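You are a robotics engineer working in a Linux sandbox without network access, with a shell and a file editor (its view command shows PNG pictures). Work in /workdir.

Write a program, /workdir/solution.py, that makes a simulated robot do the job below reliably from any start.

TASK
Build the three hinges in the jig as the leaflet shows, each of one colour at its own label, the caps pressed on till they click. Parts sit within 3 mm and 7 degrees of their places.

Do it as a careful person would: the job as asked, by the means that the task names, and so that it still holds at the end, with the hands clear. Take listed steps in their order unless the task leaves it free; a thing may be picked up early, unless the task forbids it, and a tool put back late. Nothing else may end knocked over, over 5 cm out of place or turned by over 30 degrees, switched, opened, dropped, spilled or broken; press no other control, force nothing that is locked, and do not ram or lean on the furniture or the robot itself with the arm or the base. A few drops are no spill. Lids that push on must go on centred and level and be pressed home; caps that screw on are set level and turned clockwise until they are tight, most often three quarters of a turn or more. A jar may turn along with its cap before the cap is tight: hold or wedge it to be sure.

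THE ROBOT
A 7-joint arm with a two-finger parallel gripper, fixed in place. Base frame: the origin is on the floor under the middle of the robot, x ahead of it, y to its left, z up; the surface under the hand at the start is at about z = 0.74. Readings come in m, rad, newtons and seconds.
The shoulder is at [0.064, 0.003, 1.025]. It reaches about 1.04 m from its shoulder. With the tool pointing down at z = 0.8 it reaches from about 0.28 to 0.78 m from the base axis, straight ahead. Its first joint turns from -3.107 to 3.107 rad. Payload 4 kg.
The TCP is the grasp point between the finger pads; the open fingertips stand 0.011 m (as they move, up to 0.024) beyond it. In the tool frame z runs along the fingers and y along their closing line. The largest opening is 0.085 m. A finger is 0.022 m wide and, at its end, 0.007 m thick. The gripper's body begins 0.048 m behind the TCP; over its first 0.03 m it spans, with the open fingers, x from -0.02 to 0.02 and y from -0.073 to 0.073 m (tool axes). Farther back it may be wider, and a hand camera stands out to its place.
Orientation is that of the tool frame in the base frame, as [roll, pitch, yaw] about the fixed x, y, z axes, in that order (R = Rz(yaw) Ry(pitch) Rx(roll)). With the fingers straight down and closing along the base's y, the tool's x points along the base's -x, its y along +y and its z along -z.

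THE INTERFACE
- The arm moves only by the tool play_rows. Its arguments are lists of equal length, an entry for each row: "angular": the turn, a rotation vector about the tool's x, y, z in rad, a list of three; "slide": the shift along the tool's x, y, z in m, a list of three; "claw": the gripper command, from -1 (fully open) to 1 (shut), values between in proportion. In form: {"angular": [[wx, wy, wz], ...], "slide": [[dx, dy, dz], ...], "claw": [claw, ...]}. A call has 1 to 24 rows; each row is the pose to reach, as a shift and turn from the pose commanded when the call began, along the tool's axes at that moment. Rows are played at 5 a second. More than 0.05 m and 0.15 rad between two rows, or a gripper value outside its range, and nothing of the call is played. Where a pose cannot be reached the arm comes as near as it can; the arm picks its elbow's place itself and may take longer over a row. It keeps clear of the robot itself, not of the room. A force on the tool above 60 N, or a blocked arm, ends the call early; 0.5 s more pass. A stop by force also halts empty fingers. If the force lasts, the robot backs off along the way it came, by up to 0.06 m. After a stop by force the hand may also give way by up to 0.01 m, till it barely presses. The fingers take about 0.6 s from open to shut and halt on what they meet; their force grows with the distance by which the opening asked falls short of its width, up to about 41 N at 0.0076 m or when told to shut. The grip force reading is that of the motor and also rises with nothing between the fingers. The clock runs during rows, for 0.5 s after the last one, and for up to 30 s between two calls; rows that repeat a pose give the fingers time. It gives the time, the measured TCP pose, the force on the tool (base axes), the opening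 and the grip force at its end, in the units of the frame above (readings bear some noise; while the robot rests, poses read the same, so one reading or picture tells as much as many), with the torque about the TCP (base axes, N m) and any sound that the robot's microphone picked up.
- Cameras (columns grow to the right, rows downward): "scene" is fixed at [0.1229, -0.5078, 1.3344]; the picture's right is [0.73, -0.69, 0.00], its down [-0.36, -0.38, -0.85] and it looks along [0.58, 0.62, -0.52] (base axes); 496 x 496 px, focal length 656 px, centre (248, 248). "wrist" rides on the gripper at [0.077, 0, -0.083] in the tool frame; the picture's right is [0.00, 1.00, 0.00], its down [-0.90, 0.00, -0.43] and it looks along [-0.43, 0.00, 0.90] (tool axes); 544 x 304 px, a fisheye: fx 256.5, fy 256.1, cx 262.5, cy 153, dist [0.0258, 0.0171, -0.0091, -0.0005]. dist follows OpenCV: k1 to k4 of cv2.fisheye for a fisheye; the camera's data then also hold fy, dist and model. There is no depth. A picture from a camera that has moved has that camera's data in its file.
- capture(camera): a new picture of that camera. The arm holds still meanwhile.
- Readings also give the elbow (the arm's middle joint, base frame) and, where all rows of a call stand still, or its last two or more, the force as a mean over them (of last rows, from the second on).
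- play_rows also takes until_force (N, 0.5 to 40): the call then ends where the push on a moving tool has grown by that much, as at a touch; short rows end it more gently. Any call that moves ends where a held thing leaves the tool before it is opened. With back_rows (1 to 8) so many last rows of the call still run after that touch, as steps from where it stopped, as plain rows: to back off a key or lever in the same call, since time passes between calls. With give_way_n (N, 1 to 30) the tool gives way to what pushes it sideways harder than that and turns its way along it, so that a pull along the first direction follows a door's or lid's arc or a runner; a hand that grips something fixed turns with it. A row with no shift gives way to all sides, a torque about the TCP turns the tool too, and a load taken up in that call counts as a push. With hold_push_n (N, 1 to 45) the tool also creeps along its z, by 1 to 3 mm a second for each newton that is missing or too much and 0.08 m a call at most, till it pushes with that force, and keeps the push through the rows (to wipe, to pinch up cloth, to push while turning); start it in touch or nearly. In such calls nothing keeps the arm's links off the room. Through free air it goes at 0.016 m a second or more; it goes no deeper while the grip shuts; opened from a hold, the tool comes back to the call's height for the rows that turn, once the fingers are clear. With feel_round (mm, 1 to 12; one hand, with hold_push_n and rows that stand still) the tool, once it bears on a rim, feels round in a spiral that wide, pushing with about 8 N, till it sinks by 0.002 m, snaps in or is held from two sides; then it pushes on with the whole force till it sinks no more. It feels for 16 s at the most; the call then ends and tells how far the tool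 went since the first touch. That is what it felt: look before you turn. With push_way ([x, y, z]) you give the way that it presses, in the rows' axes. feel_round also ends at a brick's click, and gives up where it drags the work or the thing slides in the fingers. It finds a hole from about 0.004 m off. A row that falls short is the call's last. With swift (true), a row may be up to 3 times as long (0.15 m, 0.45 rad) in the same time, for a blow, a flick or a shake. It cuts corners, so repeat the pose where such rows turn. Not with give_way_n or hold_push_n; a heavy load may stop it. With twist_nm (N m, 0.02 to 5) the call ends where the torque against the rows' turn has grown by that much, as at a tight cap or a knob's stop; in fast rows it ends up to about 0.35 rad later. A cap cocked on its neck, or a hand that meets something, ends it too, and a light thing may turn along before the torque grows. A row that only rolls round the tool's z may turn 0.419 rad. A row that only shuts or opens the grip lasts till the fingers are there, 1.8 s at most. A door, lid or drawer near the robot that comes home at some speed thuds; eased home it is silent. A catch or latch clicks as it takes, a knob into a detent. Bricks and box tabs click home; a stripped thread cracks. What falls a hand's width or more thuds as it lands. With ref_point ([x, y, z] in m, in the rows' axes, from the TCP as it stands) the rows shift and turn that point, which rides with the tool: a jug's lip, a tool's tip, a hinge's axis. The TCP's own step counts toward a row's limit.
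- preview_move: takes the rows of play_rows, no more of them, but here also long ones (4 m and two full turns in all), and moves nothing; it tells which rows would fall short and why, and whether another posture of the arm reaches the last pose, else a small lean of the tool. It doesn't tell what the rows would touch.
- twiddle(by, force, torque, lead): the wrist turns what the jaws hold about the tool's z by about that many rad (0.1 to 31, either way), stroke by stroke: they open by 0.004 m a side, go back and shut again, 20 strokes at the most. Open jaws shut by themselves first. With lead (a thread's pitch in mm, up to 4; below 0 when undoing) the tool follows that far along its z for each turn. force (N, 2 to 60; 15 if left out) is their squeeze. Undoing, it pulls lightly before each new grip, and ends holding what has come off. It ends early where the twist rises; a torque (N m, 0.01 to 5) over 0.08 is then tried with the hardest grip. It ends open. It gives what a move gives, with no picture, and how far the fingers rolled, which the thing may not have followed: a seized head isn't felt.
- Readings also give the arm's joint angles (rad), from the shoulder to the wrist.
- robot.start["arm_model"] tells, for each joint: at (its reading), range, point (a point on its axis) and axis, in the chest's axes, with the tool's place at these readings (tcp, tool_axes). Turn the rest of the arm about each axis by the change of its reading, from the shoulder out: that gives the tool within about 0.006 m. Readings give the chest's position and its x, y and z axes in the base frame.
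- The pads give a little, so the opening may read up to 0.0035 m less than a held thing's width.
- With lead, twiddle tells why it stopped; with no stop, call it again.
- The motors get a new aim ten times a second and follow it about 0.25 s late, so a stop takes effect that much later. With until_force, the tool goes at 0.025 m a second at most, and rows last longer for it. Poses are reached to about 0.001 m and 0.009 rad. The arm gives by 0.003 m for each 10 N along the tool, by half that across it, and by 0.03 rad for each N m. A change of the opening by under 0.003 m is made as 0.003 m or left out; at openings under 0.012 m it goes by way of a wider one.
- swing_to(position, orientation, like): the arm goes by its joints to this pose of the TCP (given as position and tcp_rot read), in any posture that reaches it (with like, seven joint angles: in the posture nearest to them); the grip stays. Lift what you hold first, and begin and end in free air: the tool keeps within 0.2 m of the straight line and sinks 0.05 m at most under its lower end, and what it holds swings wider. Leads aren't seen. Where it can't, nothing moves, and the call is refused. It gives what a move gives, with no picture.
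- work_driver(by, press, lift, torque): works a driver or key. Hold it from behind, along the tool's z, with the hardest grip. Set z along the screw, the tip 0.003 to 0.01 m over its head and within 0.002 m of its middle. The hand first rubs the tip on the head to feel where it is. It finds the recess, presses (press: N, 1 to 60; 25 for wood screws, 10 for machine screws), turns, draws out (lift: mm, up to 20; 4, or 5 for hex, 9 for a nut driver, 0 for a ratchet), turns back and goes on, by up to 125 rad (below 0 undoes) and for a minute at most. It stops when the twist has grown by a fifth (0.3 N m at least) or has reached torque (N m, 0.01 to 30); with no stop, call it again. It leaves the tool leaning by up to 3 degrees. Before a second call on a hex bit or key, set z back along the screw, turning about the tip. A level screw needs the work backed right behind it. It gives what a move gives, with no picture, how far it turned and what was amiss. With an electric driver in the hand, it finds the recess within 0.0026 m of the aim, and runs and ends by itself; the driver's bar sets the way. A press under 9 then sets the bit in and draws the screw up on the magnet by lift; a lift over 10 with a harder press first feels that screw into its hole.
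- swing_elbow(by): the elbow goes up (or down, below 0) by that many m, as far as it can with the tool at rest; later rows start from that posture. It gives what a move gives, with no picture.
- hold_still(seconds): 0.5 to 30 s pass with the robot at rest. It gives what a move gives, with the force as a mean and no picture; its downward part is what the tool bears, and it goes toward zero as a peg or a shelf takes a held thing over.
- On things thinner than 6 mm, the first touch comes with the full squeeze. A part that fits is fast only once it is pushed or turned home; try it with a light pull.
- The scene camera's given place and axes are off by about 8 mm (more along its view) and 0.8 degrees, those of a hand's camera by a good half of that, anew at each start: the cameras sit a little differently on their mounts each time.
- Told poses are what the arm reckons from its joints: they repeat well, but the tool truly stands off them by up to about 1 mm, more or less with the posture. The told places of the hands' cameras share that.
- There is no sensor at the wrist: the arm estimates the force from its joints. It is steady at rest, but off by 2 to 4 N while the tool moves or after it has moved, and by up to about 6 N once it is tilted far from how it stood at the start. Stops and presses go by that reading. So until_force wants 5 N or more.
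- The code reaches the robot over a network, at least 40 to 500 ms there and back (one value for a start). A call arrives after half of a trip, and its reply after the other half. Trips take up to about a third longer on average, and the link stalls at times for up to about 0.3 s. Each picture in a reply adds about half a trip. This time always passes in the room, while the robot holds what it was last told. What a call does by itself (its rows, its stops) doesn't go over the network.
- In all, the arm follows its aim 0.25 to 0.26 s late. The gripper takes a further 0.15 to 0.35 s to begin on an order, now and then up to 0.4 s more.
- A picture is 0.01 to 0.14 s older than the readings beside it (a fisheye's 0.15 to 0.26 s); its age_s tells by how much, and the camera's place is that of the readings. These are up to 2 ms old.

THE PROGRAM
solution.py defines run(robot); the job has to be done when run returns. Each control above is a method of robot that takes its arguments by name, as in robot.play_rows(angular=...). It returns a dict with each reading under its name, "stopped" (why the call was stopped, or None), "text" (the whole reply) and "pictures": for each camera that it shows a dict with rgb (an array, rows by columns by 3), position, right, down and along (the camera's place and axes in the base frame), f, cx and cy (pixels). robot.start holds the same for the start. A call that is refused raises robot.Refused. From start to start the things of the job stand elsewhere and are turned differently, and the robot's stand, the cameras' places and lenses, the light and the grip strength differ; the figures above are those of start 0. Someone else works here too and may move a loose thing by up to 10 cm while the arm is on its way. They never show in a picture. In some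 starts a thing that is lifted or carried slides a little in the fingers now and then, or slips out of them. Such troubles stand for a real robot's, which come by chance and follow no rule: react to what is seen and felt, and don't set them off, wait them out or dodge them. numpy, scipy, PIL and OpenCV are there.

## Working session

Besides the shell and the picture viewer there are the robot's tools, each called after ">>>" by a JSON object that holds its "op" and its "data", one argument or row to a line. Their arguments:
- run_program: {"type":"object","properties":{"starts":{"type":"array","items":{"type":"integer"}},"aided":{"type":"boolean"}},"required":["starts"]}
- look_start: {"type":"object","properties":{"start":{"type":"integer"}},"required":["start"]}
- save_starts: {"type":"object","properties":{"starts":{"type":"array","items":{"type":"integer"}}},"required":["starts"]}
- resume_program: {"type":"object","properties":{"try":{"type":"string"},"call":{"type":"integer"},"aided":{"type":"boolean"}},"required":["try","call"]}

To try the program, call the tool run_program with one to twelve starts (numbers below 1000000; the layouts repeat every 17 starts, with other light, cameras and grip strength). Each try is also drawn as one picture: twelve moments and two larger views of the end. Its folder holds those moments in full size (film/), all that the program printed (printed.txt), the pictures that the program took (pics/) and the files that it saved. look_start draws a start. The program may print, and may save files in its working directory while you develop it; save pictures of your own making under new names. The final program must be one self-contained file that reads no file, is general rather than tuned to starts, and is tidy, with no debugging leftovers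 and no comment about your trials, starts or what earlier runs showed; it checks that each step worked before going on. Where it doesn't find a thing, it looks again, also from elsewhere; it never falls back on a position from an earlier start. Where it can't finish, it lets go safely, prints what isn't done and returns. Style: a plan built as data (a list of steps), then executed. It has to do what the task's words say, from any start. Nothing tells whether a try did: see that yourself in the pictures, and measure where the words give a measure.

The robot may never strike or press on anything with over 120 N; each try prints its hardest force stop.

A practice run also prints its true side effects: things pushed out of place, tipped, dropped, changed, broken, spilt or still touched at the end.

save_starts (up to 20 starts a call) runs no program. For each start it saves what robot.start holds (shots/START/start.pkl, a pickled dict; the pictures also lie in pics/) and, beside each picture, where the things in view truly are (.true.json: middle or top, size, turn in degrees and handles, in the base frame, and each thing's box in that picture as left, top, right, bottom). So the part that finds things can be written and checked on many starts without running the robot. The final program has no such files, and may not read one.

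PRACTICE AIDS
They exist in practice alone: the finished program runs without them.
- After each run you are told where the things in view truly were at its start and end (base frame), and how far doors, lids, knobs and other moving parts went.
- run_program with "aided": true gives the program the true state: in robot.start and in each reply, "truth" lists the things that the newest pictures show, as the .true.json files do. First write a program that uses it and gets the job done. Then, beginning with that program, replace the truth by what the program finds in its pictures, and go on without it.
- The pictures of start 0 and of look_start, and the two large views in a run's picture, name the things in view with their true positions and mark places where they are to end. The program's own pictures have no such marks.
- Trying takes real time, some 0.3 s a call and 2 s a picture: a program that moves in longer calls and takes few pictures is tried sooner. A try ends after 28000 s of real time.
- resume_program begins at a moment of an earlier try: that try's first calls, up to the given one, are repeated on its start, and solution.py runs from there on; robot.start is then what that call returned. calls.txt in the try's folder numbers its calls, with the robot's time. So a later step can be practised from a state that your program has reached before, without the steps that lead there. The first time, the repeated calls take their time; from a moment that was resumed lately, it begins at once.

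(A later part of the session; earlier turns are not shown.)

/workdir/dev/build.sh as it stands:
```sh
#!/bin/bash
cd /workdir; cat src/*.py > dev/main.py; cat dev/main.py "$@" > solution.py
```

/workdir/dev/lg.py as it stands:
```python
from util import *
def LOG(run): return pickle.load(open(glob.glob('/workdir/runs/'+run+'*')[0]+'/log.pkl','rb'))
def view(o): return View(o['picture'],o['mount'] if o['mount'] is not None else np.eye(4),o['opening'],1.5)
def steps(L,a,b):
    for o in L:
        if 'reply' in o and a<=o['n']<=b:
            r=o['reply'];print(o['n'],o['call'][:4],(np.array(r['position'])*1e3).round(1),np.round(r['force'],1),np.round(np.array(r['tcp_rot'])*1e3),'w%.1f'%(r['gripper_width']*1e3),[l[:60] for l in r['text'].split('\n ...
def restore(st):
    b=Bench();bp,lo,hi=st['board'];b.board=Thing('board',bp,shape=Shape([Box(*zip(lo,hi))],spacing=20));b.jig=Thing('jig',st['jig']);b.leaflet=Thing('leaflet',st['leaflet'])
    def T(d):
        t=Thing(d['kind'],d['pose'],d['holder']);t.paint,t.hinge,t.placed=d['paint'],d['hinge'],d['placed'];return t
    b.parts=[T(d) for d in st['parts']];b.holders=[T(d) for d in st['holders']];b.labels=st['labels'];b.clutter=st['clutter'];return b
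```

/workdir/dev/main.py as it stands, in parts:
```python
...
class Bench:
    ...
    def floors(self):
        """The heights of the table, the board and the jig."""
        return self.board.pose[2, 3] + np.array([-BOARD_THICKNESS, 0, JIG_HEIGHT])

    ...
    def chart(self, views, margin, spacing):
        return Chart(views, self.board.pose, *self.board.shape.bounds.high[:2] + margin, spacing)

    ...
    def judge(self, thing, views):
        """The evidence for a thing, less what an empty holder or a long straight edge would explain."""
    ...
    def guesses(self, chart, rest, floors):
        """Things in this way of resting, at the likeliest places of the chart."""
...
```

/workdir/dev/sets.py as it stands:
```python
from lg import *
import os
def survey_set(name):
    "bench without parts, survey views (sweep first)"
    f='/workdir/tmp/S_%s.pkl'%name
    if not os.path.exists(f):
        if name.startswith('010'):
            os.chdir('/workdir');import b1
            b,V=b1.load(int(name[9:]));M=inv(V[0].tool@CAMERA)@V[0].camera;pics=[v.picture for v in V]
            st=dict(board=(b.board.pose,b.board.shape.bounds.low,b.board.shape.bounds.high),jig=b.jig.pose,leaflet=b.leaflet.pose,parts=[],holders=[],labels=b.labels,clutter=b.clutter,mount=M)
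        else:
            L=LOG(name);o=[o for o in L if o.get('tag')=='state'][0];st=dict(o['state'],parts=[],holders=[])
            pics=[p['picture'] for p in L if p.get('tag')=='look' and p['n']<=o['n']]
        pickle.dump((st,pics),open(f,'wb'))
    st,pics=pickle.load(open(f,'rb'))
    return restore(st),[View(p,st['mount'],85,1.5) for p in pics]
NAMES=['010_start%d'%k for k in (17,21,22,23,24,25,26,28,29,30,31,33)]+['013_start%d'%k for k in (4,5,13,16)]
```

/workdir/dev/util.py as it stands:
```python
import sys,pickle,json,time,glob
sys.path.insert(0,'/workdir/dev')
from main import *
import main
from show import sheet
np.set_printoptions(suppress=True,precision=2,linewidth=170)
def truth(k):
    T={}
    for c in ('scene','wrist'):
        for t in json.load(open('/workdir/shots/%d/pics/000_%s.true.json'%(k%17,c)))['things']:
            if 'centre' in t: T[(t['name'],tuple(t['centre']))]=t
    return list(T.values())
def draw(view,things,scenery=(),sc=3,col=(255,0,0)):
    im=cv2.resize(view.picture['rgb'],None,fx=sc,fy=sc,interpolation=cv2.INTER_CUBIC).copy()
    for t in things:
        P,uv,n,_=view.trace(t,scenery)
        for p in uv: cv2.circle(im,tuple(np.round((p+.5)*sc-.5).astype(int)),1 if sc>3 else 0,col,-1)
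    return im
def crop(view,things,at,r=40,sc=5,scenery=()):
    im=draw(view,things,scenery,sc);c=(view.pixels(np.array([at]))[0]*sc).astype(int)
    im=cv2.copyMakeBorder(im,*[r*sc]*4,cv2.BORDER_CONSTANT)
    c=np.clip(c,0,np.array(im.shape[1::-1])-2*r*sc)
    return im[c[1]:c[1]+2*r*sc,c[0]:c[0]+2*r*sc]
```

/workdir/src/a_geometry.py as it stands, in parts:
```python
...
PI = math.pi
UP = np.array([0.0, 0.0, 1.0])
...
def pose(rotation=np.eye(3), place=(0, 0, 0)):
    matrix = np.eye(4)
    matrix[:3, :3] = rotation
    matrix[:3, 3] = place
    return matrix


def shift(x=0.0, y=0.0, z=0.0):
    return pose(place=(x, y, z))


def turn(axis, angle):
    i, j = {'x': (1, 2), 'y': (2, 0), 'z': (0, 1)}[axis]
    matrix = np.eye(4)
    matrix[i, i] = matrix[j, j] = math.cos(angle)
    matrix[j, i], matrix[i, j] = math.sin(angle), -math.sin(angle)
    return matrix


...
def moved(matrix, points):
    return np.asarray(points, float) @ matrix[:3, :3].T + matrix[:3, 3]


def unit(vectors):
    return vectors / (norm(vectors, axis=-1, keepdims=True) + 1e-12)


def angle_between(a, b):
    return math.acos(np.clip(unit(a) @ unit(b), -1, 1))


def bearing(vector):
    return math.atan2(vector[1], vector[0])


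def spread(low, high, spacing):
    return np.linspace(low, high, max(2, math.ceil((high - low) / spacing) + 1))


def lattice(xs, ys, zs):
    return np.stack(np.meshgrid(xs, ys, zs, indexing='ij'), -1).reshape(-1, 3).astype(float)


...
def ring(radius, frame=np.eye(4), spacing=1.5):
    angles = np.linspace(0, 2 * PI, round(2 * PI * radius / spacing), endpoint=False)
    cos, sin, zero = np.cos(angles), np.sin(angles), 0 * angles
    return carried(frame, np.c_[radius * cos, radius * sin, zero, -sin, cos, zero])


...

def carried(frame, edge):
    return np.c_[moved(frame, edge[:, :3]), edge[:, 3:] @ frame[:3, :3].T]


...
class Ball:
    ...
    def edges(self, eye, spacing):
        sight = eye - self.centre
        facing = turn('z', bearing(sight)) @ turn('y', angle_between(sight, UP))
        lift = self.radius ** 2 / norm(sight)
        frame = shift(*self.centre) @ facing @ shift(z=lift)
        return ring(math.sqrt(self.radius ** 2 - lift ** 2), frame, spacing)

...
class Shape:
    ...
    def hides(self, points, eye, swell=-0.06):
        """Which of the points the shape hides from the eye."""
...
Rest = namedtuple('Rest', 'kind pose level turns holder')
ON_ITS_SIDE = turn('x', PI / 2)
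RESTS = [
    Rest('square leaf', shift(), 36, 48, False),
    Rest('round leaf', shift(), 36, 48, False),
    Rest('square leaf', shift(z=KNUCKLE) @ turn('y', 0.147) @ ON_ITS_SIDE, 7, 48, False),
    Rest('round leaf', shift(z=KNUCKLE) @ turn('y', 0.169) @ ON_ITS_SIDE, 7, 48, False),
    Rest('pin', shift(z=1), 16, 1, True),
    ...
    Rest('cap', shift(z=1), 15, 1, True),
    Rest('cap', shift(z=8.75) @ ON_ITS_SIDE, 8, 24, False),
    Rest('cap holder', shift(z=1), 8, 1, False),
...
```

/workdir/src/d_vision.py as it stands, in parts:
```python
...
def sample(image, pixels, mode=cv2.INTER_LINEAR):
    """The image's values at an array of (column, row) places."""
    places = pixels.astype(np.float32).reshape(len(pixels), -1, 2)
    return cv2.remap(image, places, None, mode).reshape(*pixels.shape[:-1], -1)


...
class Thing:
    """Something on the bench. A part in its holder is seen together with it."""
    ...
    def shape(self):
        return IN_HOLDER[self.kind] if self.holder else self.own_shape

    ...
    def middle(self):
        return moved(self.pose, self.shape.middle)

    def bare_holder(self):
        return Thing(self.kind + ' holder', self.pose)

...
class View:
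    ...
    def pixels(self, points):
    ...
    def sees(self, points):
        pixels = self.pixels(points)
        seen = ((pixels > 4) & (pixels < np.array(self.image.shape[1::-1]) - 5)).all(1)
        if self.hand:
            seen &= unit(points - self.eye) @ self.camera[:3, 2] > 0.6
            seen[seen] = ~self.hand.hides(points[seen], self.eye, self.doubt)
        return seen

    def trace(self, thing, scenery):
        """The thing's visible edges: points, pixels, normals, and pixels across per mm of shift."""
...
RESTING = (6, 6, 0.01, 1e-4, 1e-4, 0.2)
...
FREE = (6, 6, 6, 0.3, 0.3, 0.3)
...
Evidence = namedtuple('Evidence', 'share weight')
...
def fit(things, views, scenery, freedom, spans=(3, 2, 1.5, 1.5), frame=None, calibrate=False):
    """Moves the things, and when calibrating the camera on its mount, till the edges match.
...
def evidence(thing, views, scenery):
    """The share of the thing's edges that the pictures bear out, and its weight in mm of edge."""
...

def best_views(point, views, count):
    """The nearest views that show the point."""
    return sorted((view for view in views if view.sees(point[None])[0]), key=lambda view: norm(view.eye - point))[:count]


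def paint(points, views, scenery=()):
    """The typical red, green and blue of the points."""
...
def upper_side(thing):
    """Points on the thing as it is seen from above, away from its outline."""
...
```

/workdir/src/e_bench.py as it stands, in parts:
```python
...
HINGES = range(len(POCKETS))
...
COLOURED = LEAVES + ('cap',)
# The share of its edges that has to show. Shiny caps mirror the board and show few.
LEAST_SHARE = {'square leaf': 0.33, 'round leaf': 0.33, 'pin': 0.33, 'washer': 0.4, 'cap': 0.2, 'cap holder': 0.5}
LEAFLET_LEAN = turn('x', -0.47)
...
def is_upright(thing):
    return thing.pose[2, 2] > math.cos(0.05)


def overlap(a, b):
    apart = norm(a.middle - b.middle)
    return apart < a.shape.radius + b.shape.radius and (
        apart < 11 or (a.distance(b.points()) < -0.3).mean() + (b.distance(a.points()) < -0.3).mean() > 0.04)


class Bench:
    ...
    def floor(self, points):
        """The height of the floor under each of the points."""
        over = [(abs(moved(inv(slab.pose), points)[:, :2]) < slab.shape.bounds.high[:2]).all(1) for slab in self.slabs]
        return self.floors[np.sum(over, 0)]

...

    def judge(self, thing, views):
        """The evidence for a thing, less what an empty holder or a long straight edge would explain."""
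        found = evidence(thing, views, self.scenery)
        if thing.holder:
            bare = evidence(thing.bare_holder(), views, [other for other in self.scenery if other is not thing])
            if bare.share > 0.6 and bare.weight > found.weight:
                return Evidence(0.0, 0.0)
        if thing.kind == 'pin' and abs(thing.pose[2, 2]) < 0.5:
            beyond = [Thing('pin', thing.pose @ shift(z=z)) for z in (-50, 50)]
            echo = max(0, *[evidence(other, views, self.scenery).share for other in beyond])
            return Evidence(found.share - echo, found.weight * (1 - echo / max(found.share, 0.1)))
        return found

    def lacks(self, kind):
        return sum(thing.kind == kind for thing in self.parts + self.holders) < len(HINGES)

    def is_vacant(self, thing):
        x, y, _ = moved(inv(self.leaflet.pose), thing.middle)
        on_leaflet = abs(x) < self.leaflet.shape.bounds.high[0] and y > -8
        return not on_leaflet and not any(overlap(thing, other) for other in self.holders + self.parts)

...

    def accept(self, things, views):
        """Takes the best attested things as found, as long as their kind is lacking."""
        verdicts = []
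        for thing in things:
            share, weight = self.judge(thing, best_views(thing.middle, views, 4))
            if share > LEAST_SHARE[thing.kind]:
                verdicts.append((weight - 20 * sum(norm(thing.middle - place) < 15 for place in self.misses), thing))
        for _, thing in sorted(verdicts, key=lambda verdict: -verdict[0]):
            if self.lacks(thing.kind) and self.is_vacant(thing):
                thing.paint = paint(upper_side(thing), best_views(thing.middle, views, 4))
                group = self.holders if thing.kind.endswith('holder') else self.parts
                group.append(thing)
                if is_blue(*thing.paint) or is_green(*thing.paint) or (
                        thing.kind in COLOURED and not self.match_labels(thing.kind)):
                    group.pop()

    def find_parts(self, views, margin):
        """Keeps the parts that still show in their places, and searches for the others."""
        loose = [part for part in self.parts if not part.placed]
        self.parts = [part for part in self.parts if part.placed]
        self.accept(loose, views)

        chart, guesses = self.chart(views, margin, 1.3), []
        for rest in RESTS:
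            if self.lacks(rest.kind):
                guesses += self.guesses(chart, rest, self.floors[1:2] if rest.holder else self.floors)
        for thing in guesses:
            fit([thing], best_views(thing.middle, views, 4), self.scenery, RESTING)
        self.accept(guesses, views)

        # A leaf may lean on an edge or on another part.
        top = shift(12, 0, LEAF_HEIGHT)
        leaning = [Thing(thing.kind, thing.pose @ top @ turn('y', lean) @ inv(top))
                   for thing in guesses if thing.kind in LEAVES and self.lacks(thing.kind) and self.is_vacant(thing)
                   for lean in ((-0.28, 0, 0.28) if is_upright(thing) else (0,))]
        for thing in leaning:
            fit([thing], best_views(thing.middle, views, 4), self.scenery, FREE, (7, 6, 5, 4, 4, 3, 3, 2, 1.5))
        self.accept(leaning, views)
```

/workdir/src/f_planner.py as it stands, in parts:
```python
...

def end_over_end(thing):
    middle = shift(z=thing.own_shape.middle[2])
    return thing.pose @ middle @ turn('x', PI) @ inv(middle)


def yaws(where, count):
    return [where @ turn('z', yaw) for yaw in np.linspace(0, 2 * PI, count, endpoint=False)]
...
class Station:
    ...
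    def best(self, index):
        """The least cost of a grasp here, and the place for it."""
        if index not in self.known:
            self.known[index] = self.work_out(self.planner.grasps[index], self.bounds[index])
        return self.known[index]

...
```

View /workdir/tmp/a.png

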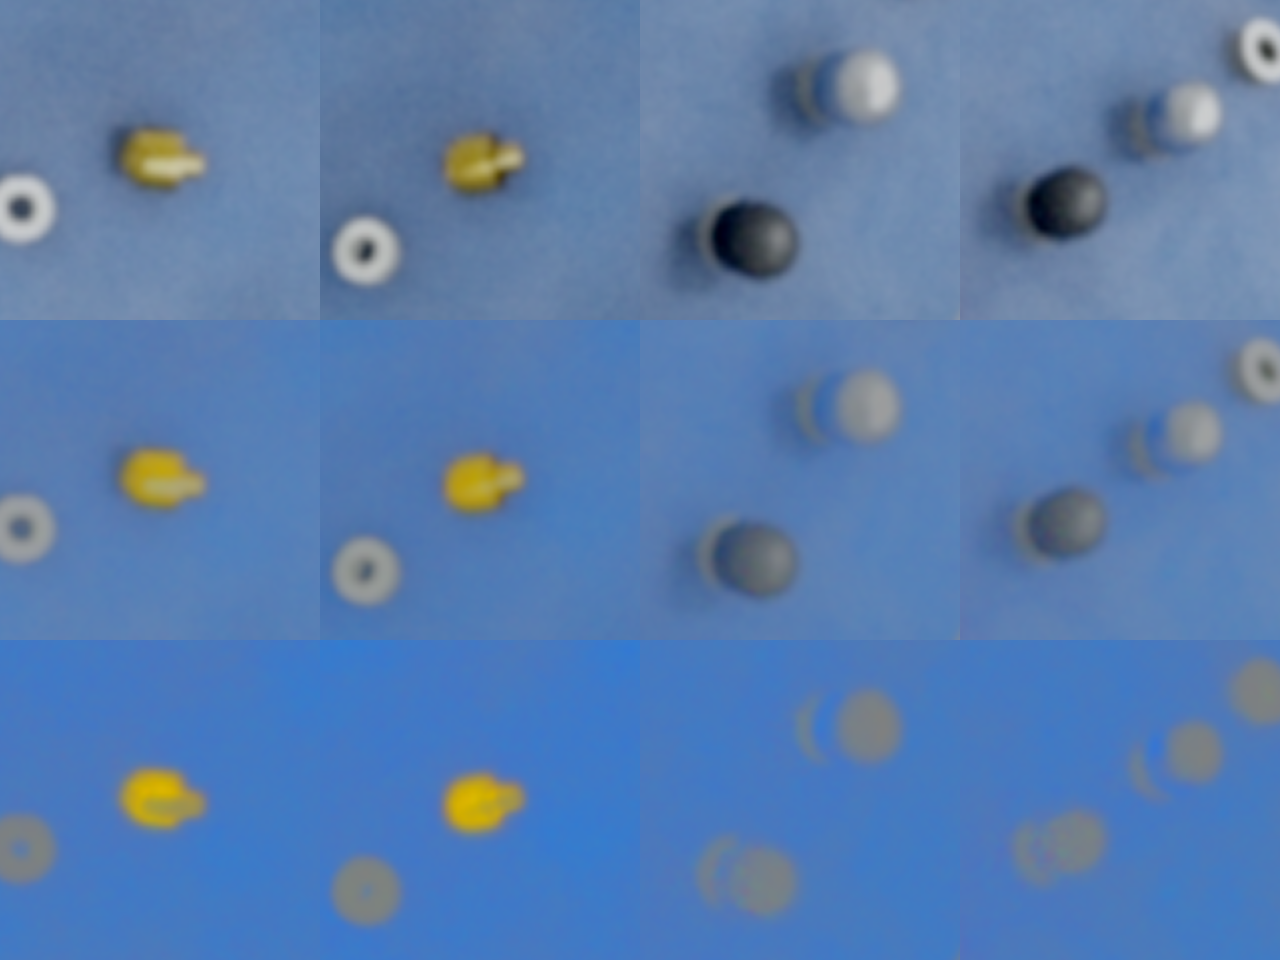

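```bash
cd /workdir/dev && cat > y9.py <<'E'
from sets import *
class Blot:
    def __init__(self, view, middle, others=(), reach=19, step=0.8):
        self.eye=view.eye;sight=unit(middle-view.eye)
        facing=shift(*middle+25*sight)@turn('z',bearing(sight))@turn('y',angle_between(sight,UP))
        xs=np.arange(-reach,reach+.1,step)*(1+25/norm(middle-view.eye))
        P=moved(facing,lattice(xs,xs,[0]));P=P[view.sees(P)]
        self.points=P
        hue=np.log(sample(view.image,view.pixels(P))+12);hue-=hue.mean(1,keepdims=True)
        d=norm(hue-np.median(hue,0),axis=1)
        self.odd=np.minimum(d/max(np.percentile(d,92),0.05),1)
    def match(self,thing,swell):
        m=thing.hides(self.points,self.eye,swell)
        return np.corrcoef(m,self.odd)[0,1] if m.any() else 0
def climb(t,blots,swell,turns):
    score=lambda p:np.mean([b.match(Thing(t.kind,p,t.holder),swell) for b in blots])
    mv=lambda p,d:shift(*(c:=moved(p,t.shape.middle))+[d[0],d[1],0])@turn('z',d[2])@shift(*-c)@p
    p=max([mv(t.pose,(0,0,y)) for y in np.linspace(0,2*PI,turns,endpoint=False)],key=score)
    for size in (1.2,1,.6,.4,.3,.2):
        for ax in np.diag([1,1,.13])[:2+(turns>1)]:
            p=max([mv(p,k*size*ax) for k in(0,-1,1)],key=score)
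    t.pose=p;return score(p)
if __name__=='__main__':
  for name in NAMES:
    b,vs=survey_set(name);out=[]
    for t in [t for t in truth(int(name[9:])) if 'cap' in t['name']]:
        c=np.array(t['centre'])*1e3;bv=best_views(c,vs,4);lying=t['tilt']>45
        bl=[Blot(v,c) for v in bv]
        s=Thing('cap',shift(*c[:2],b.floors[1])@RESTS[8].pose,True);a=climb(s,bl,-.5,1)
        l=Thing('cap',shift(*c[:2],b.floors[1])@RESTS[9].pose@shift(z=-11.5));e=climb(l,bl,-.5,18)
        out.append(('LIE' if lying else 'std')+' %.2f/%.2f'%(a,e)+(' yaw %.0f d %s'%((math.degrees(bearing(l.pose[:3,2]))-t['yaw'])%360,(l.middle-c)[:2].round(1)) if lying else ''))
    print(name,' | '.join(out))
E
time python y9.py
```

```text
010_start17 std 0.81/0.66 | LIE 0.85/0.90 yaw 80 d [0.1 0.1] | std 0.90/0.81
010_start21 std 0.77/0.68 | LIE 0.88/0.94 yaw 78 d [0.1 0.8] | std 0.91/0.81
010_start22 std 0.83/0.72 | LIE 0.88/0.92 yaw 81 d [-0.5  0.6] | std 0.91/0.83
010_start23 std 0.77/0.66 | std 0.91/0.83 | std 0.91/0.82
010_start24 std 0.77/0.65 | LIE 0.88/0.93 yaw 78 d [0.1 0.4] | std 0.90/0.81
010_start25 std 0.78/0.67 | std 0.89/0.82 | std 0.92/0.84
010_start26 std 0.78/0.66 | std 0.91/0.85 | std 0.90/0.81
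010_start28 std 0.81/0.71 | std 0.90/0.84 | std 0.90/0.82
010_start29 std 0.78/0.71 | std 0.88/0.81 | std 0.92/0.83
010_start30 std 0.82/0.72 | std 0.90/0.84 | std 0.87/0.80
010_start31 std 0.80/0.69 | LIE 0.89/0.94 yaw 79 d [1.3 0.1] | std 0.90/0.82
010_start33 std 0.79/0.69 | LIE 0.89/0.94 yaw 77 d [0.1 0.9] | std 0.89/0.81
013_start4 std 0.77/0.65 | LIE 0.90/0.94 yaw 81 d [-0.5  0.3] | std 0.92/0.85
013_start5 std 0.83/0.73 | LIE 0.90/0.93 yaw 82 d [-0.3  0.1] | std 0.91/0.86
013_start13 std 0.83/0.74 | std 0.91/0.84 | std 0.90/0.83
013_start16 std 0.81/0.72 | LIE 0.88/0.94 yaw 78 d [0.3 0.1] | std 0.92/0.87
real	0m16.256s
user	0m16.343s
sys	0m0.108s
```

```bash
cd /workdir/dev && cat > y2.py <<'E'
from lg import *
L=LOG('013_start16');steps(L,591,599);steps(L,102,108);steps(L,379,384)
print(open('/workdir/runs/013_start16/trace.txt').read().split('[154] =====')[1][:900])
L=LOG('013_start5');steps(L,390,396)
E
python y2.py | cut -c1-200
```

```text
591 play [ 561.9 -205.1  839.1] [ 1.2 -0.5  0.1] [3138.    2. -259.] w31.2 Traceback (most recent call last):
  File "/workdir/dev/y2.py", line 2, in <module>
    L=LOG('013_start16');steps(L,591,599);steps(L,102,108);steps(L,379,384)
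                         ~~~~~^^^^^^^^^^^
  File "/workdir/dev/lg.py", line 7, in steps
    r=o['reply'];print(o['n'],o['call'][:4],(np.array(r['position'])*1e3).round(1),np.round(r['force'],1),np.round(np.array(r['tcp_rot'])*1e3),'w%.1f'%(r['gripper_width']*1e3),[l[:60] for l in r['text'].split('\n') if 'heard' in l or 'stopped' in l] or '')
                                                      ~^^^^^^^^^^^^
KeyError: 'position'
```

```bash
cd /workdir/dev && sed -i "s/if 'reply' in o and a<=o\['n'\]<=b:/if 'reply' in o and a<=o['n']<=b and 'position' in o['reply']:/" lg.py && python y2.py | cut -c1-170
```

```text
591 play [ 561.9 -205.1  839.1] [ 1.2 -0.5  0.1] [3138.    2. -259.] w31.2 
593 play [ 566.8 -209.   829.2] [ 1.2 -0.6  0.5] [3138.    1. -267.] w31.2 
594 play [ 567.3 -209.   796.7] [ 1.  -1.4  0.7] [3138.    1. -267.] w31.2 
595 play [ 566.9 -209.   788.7] [ 1.3 -0.7  0.7] [3138.    1. -267.] w31.2 
596 play [ 566.9 -208.8  784.2] [ 1.6 -1.5  1.1] [3138.    1. -267.] w31.2 
597 play [ 570.9 -208.8  794. ] [ 0.7 -0.5  0.3] [3140.   -7. -269.] w0.0 ['stopped in row 1: the force on the tool passed its limit at ']
598 play [ 571.8 -208.3  796.9] [ 1.8 -0.3  4.9] [3138.  -10. -269.] w22.1 
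599 play [ 569.8 -208.8  848.4] [ 1.9 -0.7  2.3] [3140.   -7. -269.] w22.1 
102 play [459.8 274.1 769.8] [ 0.5 -0.7 -2.3] [2986.  761. 1787.] w67.6 
103 play [459.7 274.2 770. ] [ 0.7 -0.6 -2.5] [2986.  761. 1787.] w54.0 
104 play [459.8 274.2 824.7] [ 1.1 -1.7 -2.5] [2986.  761. 1787.] w54.0 
105 play [460.1 274.8 884.7] [ 2.3 -2.4 -1.7] [2993.  758. 1795.] w0.8 ['stopped in row 4: the held thing left the tool; the commande']
106 play [460.2 274.7 884.8] [ 2.2 -2.3 -1.5] [2993.  759. 1794.] w0.0 
107 play [460.2 274.7 884.8] [ 2.2 -2.4 -1.6] [2993.  757. 1794.] w22.1 
108 play [460.  274.7 939.9] [ 0.6 -2.4 -1.3] [2992.  757. 1794.] w22.1 
379 play [ 690.6 -245.6  791.2] [ 1.9 -0.8  1.4] [-3142.     2. -1728.] w17.3 
380 play [ 690.2 -245.6  846.6] [ 0.4 -0.2 -1.3] [ 3140.     0. -1730.] w17.3 
381 play [ 689.9 -245.7  876.6] [ 1.8  0.4 -1.2] [ 3140.     0. -1730.] w17.3 
382 play [694.1 -79.3 896.6] [ 0.9 -0.4  0.2] [-3141.    -2. -1508.] w0.0 ['stopped in row 6: the held thing left the tool; the commande']
383 play [694.1 -79.4 896.5] [ 0.9 -0.6  0.3] [-3141.    -2. -1510.] w0.0 
384 play [694.1 -79.4 896.5] [ 1.  -0.5  0.2] [-3141.    -2. -1510.] w22.1 
 square leaf 1
[165] inspect [   0.11    1.     36.03 3109.93  210.91   -9.5 ] off [ 0.3 -0.1 -0.1] tilt 94/94
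[165] plan c8.1 g2.7 w54 r534 p-45 h118 -> r553 p49 h150 None
[169] locate [-0.09 -0.19  0.  ] e0.75 off [-0.  -0.3 -0.1] tilt 94/94
[175] picked w 54.0 grip change [-0.27  0.    0.37 -0.   -0.   -0.  ]
[181] in hand foot [-0.83  0.58  0.09] turn [  2.8    8.65 -27.4 ] e0.71 off [-0.1  0.3  0.6] tilt 1/1
[181] host shift [0. 0. 0.]
[186] lowered: foot off [0.25 0.01 1.18] force [-1.6 -0.2  4.5] w 54.0
[188] plan c0.5 g0.4 w18 r531 p0 h60 -> r672 p0 h-70 jig
[193] locate [ 0.45 -0.94  0.  ] e0.77 off [ 0.4  0.7 -0.3] tilt 0/0
[199] picked w 17.3 grip change [-0.84 -0.   -0.29  0.    0.    0.  ]
[205] in hand foot [-0.05 -0.25  0.03] turn [-0.7  -0.62  8.17] e0.55 off [-0.3  0.4 -0.3] tilt 1/0
[205] host shift [-0.12 -0.31  0.  ]
[210] lowered: foot off [ 0.42  0.18 -0.32] force [
391 play [625.9 380.  844.9] [-1.8  2.3  1.4] [-3140.    -4.   558.] w21.5 
392 play [625.8 379.8 811.3] [-2.  -0.5  2.2] [-3140.    -4.   558.] w21.5 
393 play [627.  379.6 803.3] [-2.3  2.5  1.8] [-3140.    -4.   558.] w21.5 
394 play [626.  379.4 799.9] [-1.8  0.9 -0.4] [-3140.    -4.   558.] w21.5 
395 play [627.4 380.1 803.8] [-1.5  0.   7.4] [-3140.    -8.   559.] w0.0 
396 play [627.3 380.  804. ] [-1.7 -0.2  2.6] [-3140.    -8.   559.] w21.8 
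```

```bash
cd /workdir/dev && cat > y10.py <<'E'
from lg import *
def state_before(L,n): return [o for o in L if o.get('tag')=='state' and o['n']<=n][-1]['state']
for run,a,z,kind,c in (('013_start13',165,197,'square leaf',(441,-300,758)),('013_start5',232,263,'pin',(654,385,776))):
    L=LOG(run);st=state_before(L,a);b=restore(st)
    vs=[view(o) for o in L if o.get('tag')=='look' and a<o['n']<=z]
    c=np.array(c,float)
    print(run,'local',moved(inv(b.board.pose),c),b.board.shape.bounds.high,len(b.parts))
    ch=b.chart(vs,80,1.3)
    for rest in RESTS:
        if rest.kind==kind:
            for g in b.guesses(ch,rest,b.floors[1:2] if rest.holder else b.floors):
                fit([g],best_views(g.middle,vs,4),b.scenery,RESTING);e=b.judge(g,best_views(g.middle,vs,4))
                if e.share>.28 or norm(g.middle-c)<20: print(rest.level,g.middle.round(),np.round(e,2),paint(upper_side(g),best_views(g.middle,vs,4)).round())
    ims=[crop(v,[],c,50,3) for v in best_views(c,vs,4)]
    if kind=='pin': ims+=[crop(v,[],np.array([219,602,755.]),50,3) for v in best_views(np.array([219,602,755.]),vs,1)];out=np.vstack([out,np.hstack(ims)])
    else: out=np.hstack((ims*5)[:5])
cv2.imwrite('/workdir/tmp/a.png',out[...,::-1])
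E
python y10.py; grep -h locate ../runs/01[23]*/trace.txt | wc -l; for s in ../runs/01[23]*; do grep -E "=====|locate|seat " $s/trace.txt | awk '/=====/{k=$3; next}{for(i=1;i<=NF;i++) if($i ~ /^e[01]\./) print k,$2,substr($i,2)}'; done | sort | awk '{k=$1" "$2; a[k]=a[k]" "$3}END{for(k in a) print k,a[k]}' | sort
```

```text
013_start13 local [ 230.06 -218.53    8.29] [378. 139.   0.] 14
36 [ 458. -305.  758.] [0.25 7.95] [56. 58. 58.]
36 [722. -80. 768.] [ 0.35 28.99] [41. 54. 60.]
36 [722. -42. 768.] [ 0.34 24.43] [36. 46. 59.]
36 [722. -58. 768.] [ 0.34 21.3 ] [41. 53. 58.]
36 [722. -27. 768.] [ 0.31 18.64] [37. 47. 56.]
36 [722.  56. 768.] [ 0.32 20.33] [41. 54. 73.]
36 [722.  36. 768.] [ 0.32 23.48] [39. 50. 55.]
36 [722.  13. 768.] [ 0.33 24.54] [41. 51. 57.]
36 [ 722. -118.  768.] [ 0.34 22.91] [44. 55. 62.]
36 [722. -46. 790.] [ 0.36 45.87] [42. 52. 61.]
36 [721. -79. 790.] [ 0.36 41.91] [44. 56. 63.]
36 [722. -64. 790.] [ 0.33 35.07] [47. 58. 66.]
36 [722.  56. 790.] [ 0.36 48.04] [46. 59. 80.]
36 [ 722. -114.  790.] [ 0.42 71.53] [42. 55. 65.]
36 [722.  18. 790.] [ 0.4  65.17] [47. 64. 72.]
36 [721. -16. 790.] [ 0.39 56.87] [40. 50. 58.]
36 [721.   8. 790.] [ 0.38 54.05] [40. 52. 56.]
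36 [ 721. -143.  790.] [ 0.31 26.98] [61. 86. 98.]
7 [ 692. -203.  778.] [ 0.31 28.89] [ 81. 124.  97.]
013_start5 local [121.02  24.53  25.02] [378. 138.   0.] 14
4 [219. 602. 755.] [ 0.42 28.95] [157. 155. 151.]
4 [636. 417. 777.] [0.31 9.74] [80. 97. 88.]
4 [657. 389. 777.] [ 0.32 14.35] [ 79. 123.  92.]
60
cap locate  0.20 0.43 0.46 0.68 0.73
cap seat  0.43 0.61 0.66
pin locate  0.38 0.38 0.43 0.45 0.48 0.61 0.61 0.62 0.62 0.62 0.63 0.63 0.63 0.66 0.66 0.70 0.75
pin seat  0.34 0.36 0.39 0.44 0.45 0.53 0.62 0.63 0.64 0.68 0.69
round locate  0.69 0.70 0.71 0.74 0.75 0.76 0.78 0.79 0.89
round seat  0.53 0.56 0.62 0.67 0.70 0.71
square locate  0.39 0.41 0.64 0.64 0.67 0.67 0.68 0.68 0.75 0.77 0.78 0.81 0.81 0.81 0.81 0.82 0.83 0.84 0.85 0.88
square seat  0.61 0.68 0.69 0.72 0.72 0.74 0.74 0.76 0.79 0.80 0.81 0.87 0.90 0.94
washer locate  0.64 0.73 0.73 0.74 0.74 0.75 0.75 0.78 0.83
washer seat  0.23 0.26 0.38 0.47 0.51 0.60 0.62 0.63 0.65
```

View /workdir/tmp/a.png

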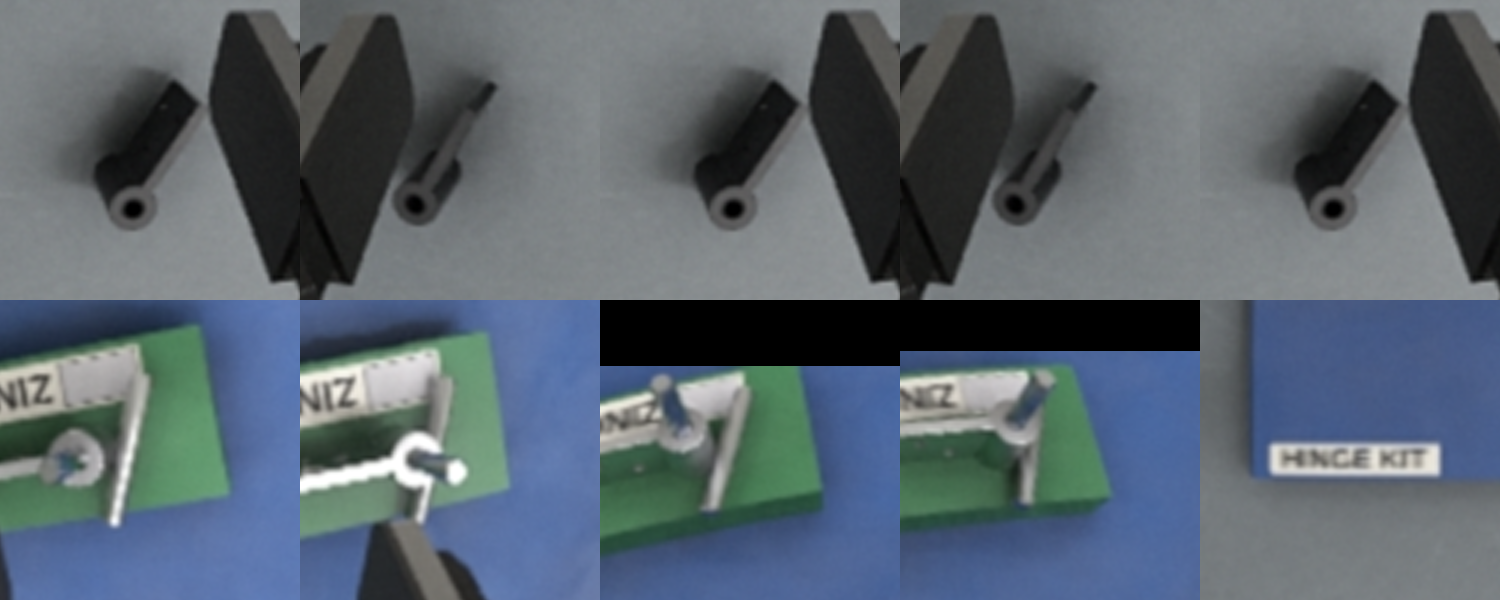

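```bash
cd /workdir && cp -r src tmp/src_013 && python - <<'E'
import re
def sub(f,a,b,n=1):
    s=open(f).read(); assert s.count(a)>=1,(f,a); open(f,'w').write(s.replace(a,b,n))
g='src/a_geometry.py'
sub(g,'''def spread(low''','''def facing(way):
    """A turn that takes the z axis along the way."""
    return turn('z', bearing(way)) @ turn('y', angle_between(way, UP))


def spread(low''')
sub(g,'''        facing = turn('z', bearing(sight)) @ turn('y', angle_between(sight, UP))
        lift = self.radius ** 2 / norm(sight)
        frame = shift(*self.centre) @ facing @ shift(z=lift)
''','''        lift = self.radius ** 2 / norm(sight)
        frame = shift(*self.centre) @ facing(sight) @ shift(z=lift)
''')
sub(g,'return carried(frame, np.c_','return moved_edge(frame, np.c_')
s=open(g).read();s=s.replace('def carried(frame, edge)','def moved_edge(frame, edge)').replace('carried(','moved_edge(');open(g,'w').write(s)
sub(g,"Rest('cap', shift(z=8.75) @ ON_ITS_SIDE, 8, 24, False)","Rest('cap', shift(z=9.75) @ turn('x', 0.07) @ ON_ITS_SIDE, 8, 24, False)")
v='src/d_vision.py'
s=open(v).read();s=s.replace('carried(','moved_edge(');open(v,'w').write(s)
sub(v,'''def best_views(''','''class Blot:
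    """What stands out around a place in a picture, mainly by its hue, which shadows and glints leave alone."""

    def __init__(self, view, place, others):
        self.eye, sight, xs = view.eye, place - view.eye, np.arange(-23, 23.1, 1.0)
        points = moved(shift(*place + 0.2 * sight) @ facing(sight), lattice(xs, xs, [0]))
        points = points[view.sees(points)]
        for other in others:
            if norm(np.cross(other.middle - place, unit(sight))) < other.shape.radius + 35:
                points = points[~other.hides(points, view.eye, 1.5)]
        self.points = points
        if len(points):
            tints = np.log(sample(view.image, view.pixels(points)) + 12)
            tints -= 0.85 * tints.mean(1, keepdims=True)
            oddness = norm(tints - np.median(tints, 0), axis=1)
            self.oddness = np.minimum(oddness, np.percentile(oddness, 92))

    def match(self, thing):
        """The correlation of the blot with the thing's silhouette."""
        inside = thing.hides(self.points, self.eye, -0.5)
        return np.corrcoef(inside, self.oddness)[0, 1] if 50 < inside.sum() < len(inside) - 50 else 0.0


def blot_match(thing, blots):
    return np.mean([blot.match(thing) for blot in blots] or [0.0])


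def fit_silhouette(thing, blots):
    """Turns and shifts a small thing on its floor till it covers the blots best."""
    def stepped(x, y, yaw):
        other, middle = copy.copy(thing), thing.middle
        other.pose = shift(x, y) @ shift(*middle) @ turn('z', yaw) @ shift(*-middle) @ thing.pose
        return other

    rounds = [[(0, 0, yaw) for yaw in np.linspace(0, 2 * PI, 18, endpoint=False)]]
    rounds += [np.outer((0, -size, size), axis) for size in (2, 1.2, 1, 0.6, 0.4, 0.3, 0.2) for axis in np.diag([1, 1, 0.13])]
    for steps in rounds:
        thing.pose = max((stepped(*step) for step in steps), key=lambda other: blot_match(other, blots)).pose


def best_views(''')

b='src/e_bench.py'
sub(b,'''# The share of its edges that has to show. Shiny caps mirror the board and show few.
LEAST_SHARE = {'square leaf': 0.33, 'round leaf': 0.33, 'pin': 0.33, 'washer': 0.4, 'cap': 0.2, 'cap holder': 0.5}''',
'''# The share of its edges that has to show. Shiny round parts mirror the floor and show few.
LEAST_SHARE = {'square leaf': 0.33, 'round leaf': 0.33, 'pin': 0.29, 'washer': 0.4, 'cap': 0.2, 'cap holder': 0.5}''')
sub(b,'''    def judge(self, thing, views):
        """The evidence for a thing, less what an empty holder or a long straight edge would explain."""
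        found = evidence(thing, views, self.scenery)
        if thing.holder:
            bare = evidence(thing.bare_holder(), views, [other for other in self.scenery if other is not thing])
            if bare.share > 0.6 and bare.weight > found.weight:
                return Evidence(0.0, 0.0)
''','''    def besides(self, thing):
        return [other for other in self.scenery if other is not thing]

    def blots(self, thing, views):
        others = [other for other in self.holders + self.parts if norm(other.middle - thing.middle) > 11]
        return [Blot(view, thing.middle, others) for view in views]

    def refine(self, thing, views):
        """Fits a thing that rests on its floor. The yaw of a lying cap shows best in its silhouette."""
        if thing.kind == 'cap' and not is_upright(thing):
            fit_silhouette(thing, self.blots(thing, views))
        else:
            fit([thing], views, self.scenery, RESTING)

    def settle(self, part, views):
        """Fits a part that may lean, and tells its two ends apart."""
        if part.kind == 'cap':
            return self.refine(part, views)
        others = self.besides(part)
        for _ in range(2):
            guesses = [Thing(part.kind, where) for where in (part.pose, end_over_end(part))]
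            for guess in guesses:
                fit([guess], views, others, FREE, (8, 6, 5, 4, 3, 3, 2, 2, 1.5, 1.5))
            part.pose = max(guesses, key=lambda guess: evidence(guess, views, others).weight).pose
        gap = (part.points()[:, 2] - self.floor(part.points())).min()
        if abs(gap) < 3:
            part.pose = shift(z=-gap) @ part.pose

    def judge(self, thing, views):
        """The evidence for a thing, less what an empty holder or a long straight edge would explain."""
        found = evidence(thing, views, self.scenery)
        if thing.holder:
            bare = evidence(thing.bare_holder(), views, self.besides(thing))
            if bare.share > 0.6 and bare.weight > found.weight:
                return Evidence(0.0, 0.0)
        if thing.kind == 'cap':
            bonus = blot_match(thing, self.blots(thing, views)) - 0.7
            return Evidence(found.share + bonus, found.weight + 200 * bonus)
''')
sub(b,'''    def lacks(self, kind):
        return sum(thing.kind == kind for thing in self.parts + self.holders) < len(HINGES)
''','''    def lacks(self, kind, holder=False):
        """Whether one more thing of the kind, and its holder too, can be on the bench."""
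        kinds = [thing.kind for thing in self.parts + self.holders]
        kinds += [part.kind + ' holder' for part in self.parts if part.holder]
        return all(kinds.count(name) < len(HINGES) for name in [kind] + [kind + ' holder'] * holder)
''')
sub(b,'''    def accept(self, things, views):
        """Takes the best attested things as found, as long as their kind is lacking."""
        verdicts = []
        for thing in things:
            share, weight = self.judge(thing, best_views(thing.middle, views, 4))
            if share > LEAST_SHARE[thing.kind]:
                verdicts.append((weight - 20 * sum(norm(thing.middle - place) < 15 for place in self.misses), thing))
        for _, thing in sorted(verdicts, key=lambda verdict: -verdict[0]):
            if self.lacks(thing.kind) and self.is_vacant(thing):
''','''    def accept(self, things, views, earlier=()):
        """Takes the best attested things as found, as long as their kind is lacking.

        What already shows in the earlier views is no part that has come there since.
        """
        verdicts = []
        for thing in things:
            share, weight = self.judge(thing, best_views(thing.middle, views, 4))
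            misses = sum(norm(thing.middle - place) < 20 for place in self.misses)
            if share > LEAST_SHARE[thing.kind] and (
                    misses or self.judge(thing, best_views(thing.middle, earlier, 4)).share < 0.65 * share):
                verdicts.append((weight - 20 * misses, thing))
        for _, thing in sorted(verdicts, key=lambda verdict: -verdict[0]):
            if self.lacks(thing.kind, thing.holder) and self.is_vacant(thing):
''')
sub(b,'def find_parts(self, views, margin):','def find_parts(self, views, margin, earlier=()):')
sub(b,'''            if self.lacks(rest.kind):
''','''            if self.lacks(rest.kind, rest.holder):
''')
sub(b,'''            fit([thing], best_views(thing.middle, views, 4), self.scenery, RESTING)
        self.accept(guesses, views)''','''            self.refine(thing, best_views(thing.middle, views, 4))
        self.accept(guesses, views, earlier)''')
sub(b,'self.accept(leaning, views)','self.accept(leaning, views, earlier)')
sub(b,'''def overlap(a, b):''','''def end_over_end(thing):
    middle = shift(z=thing.own_shape.middle[2])
    return thing.pose @ middle @ turn('x', PI) @ inv(middle)


def overlap(a, b):''')
p='src/f_planner.py'
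sub(p,'''def end_over_end(thing):
    middle = shift(z=thing.own_shape.middle[2])
    return thing.pose @ middle @ turn('x', PI) @ inv(middle)


''','')
E
bash dev/build.sh && cd dev && cat > b4.py <<'E'
from sets import *
for name in (sys.argv[1:] or NAMES):
    b,V=survey_set(name);t0=time.time();k=int(name[9:])
    b.find_parts(V,110)
    pickle.dump(b,open('/workdir/tmp/B_%s.pkl'%name,'wb'))
    T=[t for t in truth(k) if 'jig' not in t['name']];cs=np.array([t['centre'] for t in T])*1e3
    out=[]
    for p in b.parts+b.holders:
        d=norm(cs-moved(p.pose,p.own_shape.middle),axis=1);i=d.argmin();e=b.judge(p,best_views(p.middle,V,4))
        if 'holder' not in p.kind and (d[i]>3 or not is_upright(p) or T[i]['tilt']>3 or p.kind.split()[0] not in T[i]['name']): out.append('%s d%.1f %d/%d e%.2f'%(p.kind,d[i],T[i]['tilt'],math.degrees(angle_between(p.pose[:3,2],UP)),e.share))
    print(name,len(b.parts),len(b.holders),'%.0fs'%(time.time()-t0),out,[round(float(b.judge(p,best_views(p.middle,V,4)).share),2) for p in b.parts if p.kind=='cap'],flush=True)
E
python b4.py 010_start{17,21,22,23,24,25,26,28} > ../tmp/o1 & cd /workdir/dev; python b4.py 010_start{29,30,31,33} 013_start{4,5,13,16}; wait; cat ../tmp/o1
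```

```text
010_start29 15 0 42s [] [0.88, 0.57, 0.28]
010_start30 14 0 49s ['cap d2.4 0/0 e0.68', 'square leaf d0.5 17/16 e0.67'] [0.99, 0.76, 0.68]
010_start31 14 0 46s ['cap d1.6 0/0 e0.70', 'cap d1.7 0/0 e0.61', 'washer d44.1 0/0 e0.48'] [0.89, 0.7, 0.61]
010_start33 15 1 45s ['cap d1.3 94/94 e0.58', 'square leaf d4.9 92/89 e0.42'] [0.96, 0.58, 0.43]
013_start4 15 1 52s ['round leaf d1.3 90/90 e0.58', 'cap d0.8 94/94 e0.58'] [1.01, 0.58, 0.51]
013_start5 14 1 48s ['square leaf d1.1 90/89 e0.67', 'cap d2.4 0/0 e0.68', 'cap d1.1 94/94 e0.56'] [1.0, 0.68, 0.56]
013_start13 15 0 49s ['square leaf d0.3 17/16 e0.65'] [0.98, 0.78, 0.51]
013_start16 15 1 44s ['square leaf d3.9 92/89 e0.47', 'cap d0.7 94/94 e0.53'] [0.93, 0.53, 0.47]
010_start17 14 1 44s ['cap d1.6 0/0 e0.63', 'cap d0.2 94/94 e0.65'] [1.0, 0.63, 0.65]
010_start21 15 1 48s ['round leaf d1.1 90/89 e0.49', 'cap d1.0 94/94 e0.65'] [0.98, 0.65, 0.51]
010_start22 14 1 43s ['square leaf d0.9 90/89 e0.70', 'cap d1.1 0/0 e0.69', 'cap d1.0 94/94 e0.51'] [0.98, 0.69, 0.51]
010_start23 15 0 47s ['round leaf d1.6 90/90 e0.58'] [0.95, 0.75, 0.43]
010_start24 15 1 46s ['square leaf d0.8 90/89 e0.61', 'cap d0.6 94/94 e0.50'] [0.89, 0.5, 0.35]
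010_start25 14 0 42s ['cap d1.6 0/0 e0.72'] [0.97, 0.75, 0.72]
010_start26 14 0 47s ['cap d2.2 0/0 e0.69'] [0.95, 0.69, 0.69]
010_start28 14 0 51s ['cap d2.2 0/0 e0.75'] [0.97, 0.8, 0.75]
```

```bash
cd /workdir && python - <<'E'
def sub(f,a,b,n=1):
    s=open(f).read(); assert s.count(a)>=1,(f,a); open(f,'w').write(s.replace(a,b,n))
sub('src/e_bench.py','''            bonus = blot_match(thing, self.blots(thing, views)) - 0.7
            return Evidence(found.share + bonus, found.weight + 200 * bonus)
''','''            match = blot_match(thing, self.blots(thing, views))
            return Evidence(found.share + match - 0.7, found.weight + 200 * (match - 0.92))
''')
E
bash dev/build.sh && cd dev && (python b4.py 010_start{17,21,22,23,24,25,26,28} > ../tmp/o1 2>&1 & python b4.py 010_start{29,30,31,33} 013_start{4,5,13,16}; wait; cat ../tmp/o1)
```

```text
010_start29 15 0 42s [] [0.88, 0.57, 0.28]
010_start30 15 0 47s ['square leaf d0.5 17/16 e0.67'] [1.0, 0.76, 0.55]
010_start31 15 1 42s ['cap d1.2 94/94 e0.43'] [0.89, 0.43, 0.42]
010_start33 15 1 44s ['square leaf d4.9 92/89 e0.42', 'cap d1.3 94/94 e0.58'] [0.96, 0.58, 0.43]
013_start4 15 1 41s ['round leaf d1.3 90/90 e0.58', 'cap d0.8 94/94 e0.58'] [1.01, 0.58, 0.51]
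013_start5 15 1 39s ['square leaf d1.1 90/89 e0.67', 'cap d1.1 94/94 e0.56'] [1.0, 0.56, 0.43]
013_start13 15 0 44s ['square leaf d0.3 17/16 e0.65'] [0.98, 0.78, 0.51]
013_start16 15 1 33s ['square leaf d3.9 92/89 e0.47', 'cap d0.7 94/94 e0.53'] [0.93, 0.53, 0.47]
010_start17 15 1 42s ['cap d0.2 94/94 e0.65'] [1.01, 0.65, 0.5]
010_start21 15 1 39s ['round leaf d1.1 90/89 e0.49', 'cap d1.0 94/94 e0.65'] [0.98, 0.65, 0.51]
010_start22 15 1 38s ['square leaf d0.9 90/89 e0.70', 'cap d1.0 94/94 e0.51'] [0.99, 0.51, 0.44]
010_start23 15 0 36s ['round leaf d1.6 90/90 e0.58'] [0.95, 0.75, 0.43]
010_start24 15 1 43s ['square leaf d0.8 90/89 e0.61', 'cap d0.6 94/94 e0.50'] [0.89, 0.5, 0.35]
010_start25 15 0 37s [] [0.98, 0.75, 0.45]
010_start26 15 0 37s [] [0.95, 0.69, 0.39]
010_start28 15 0 38s [] [0.98, 0.8, 0.44]
```

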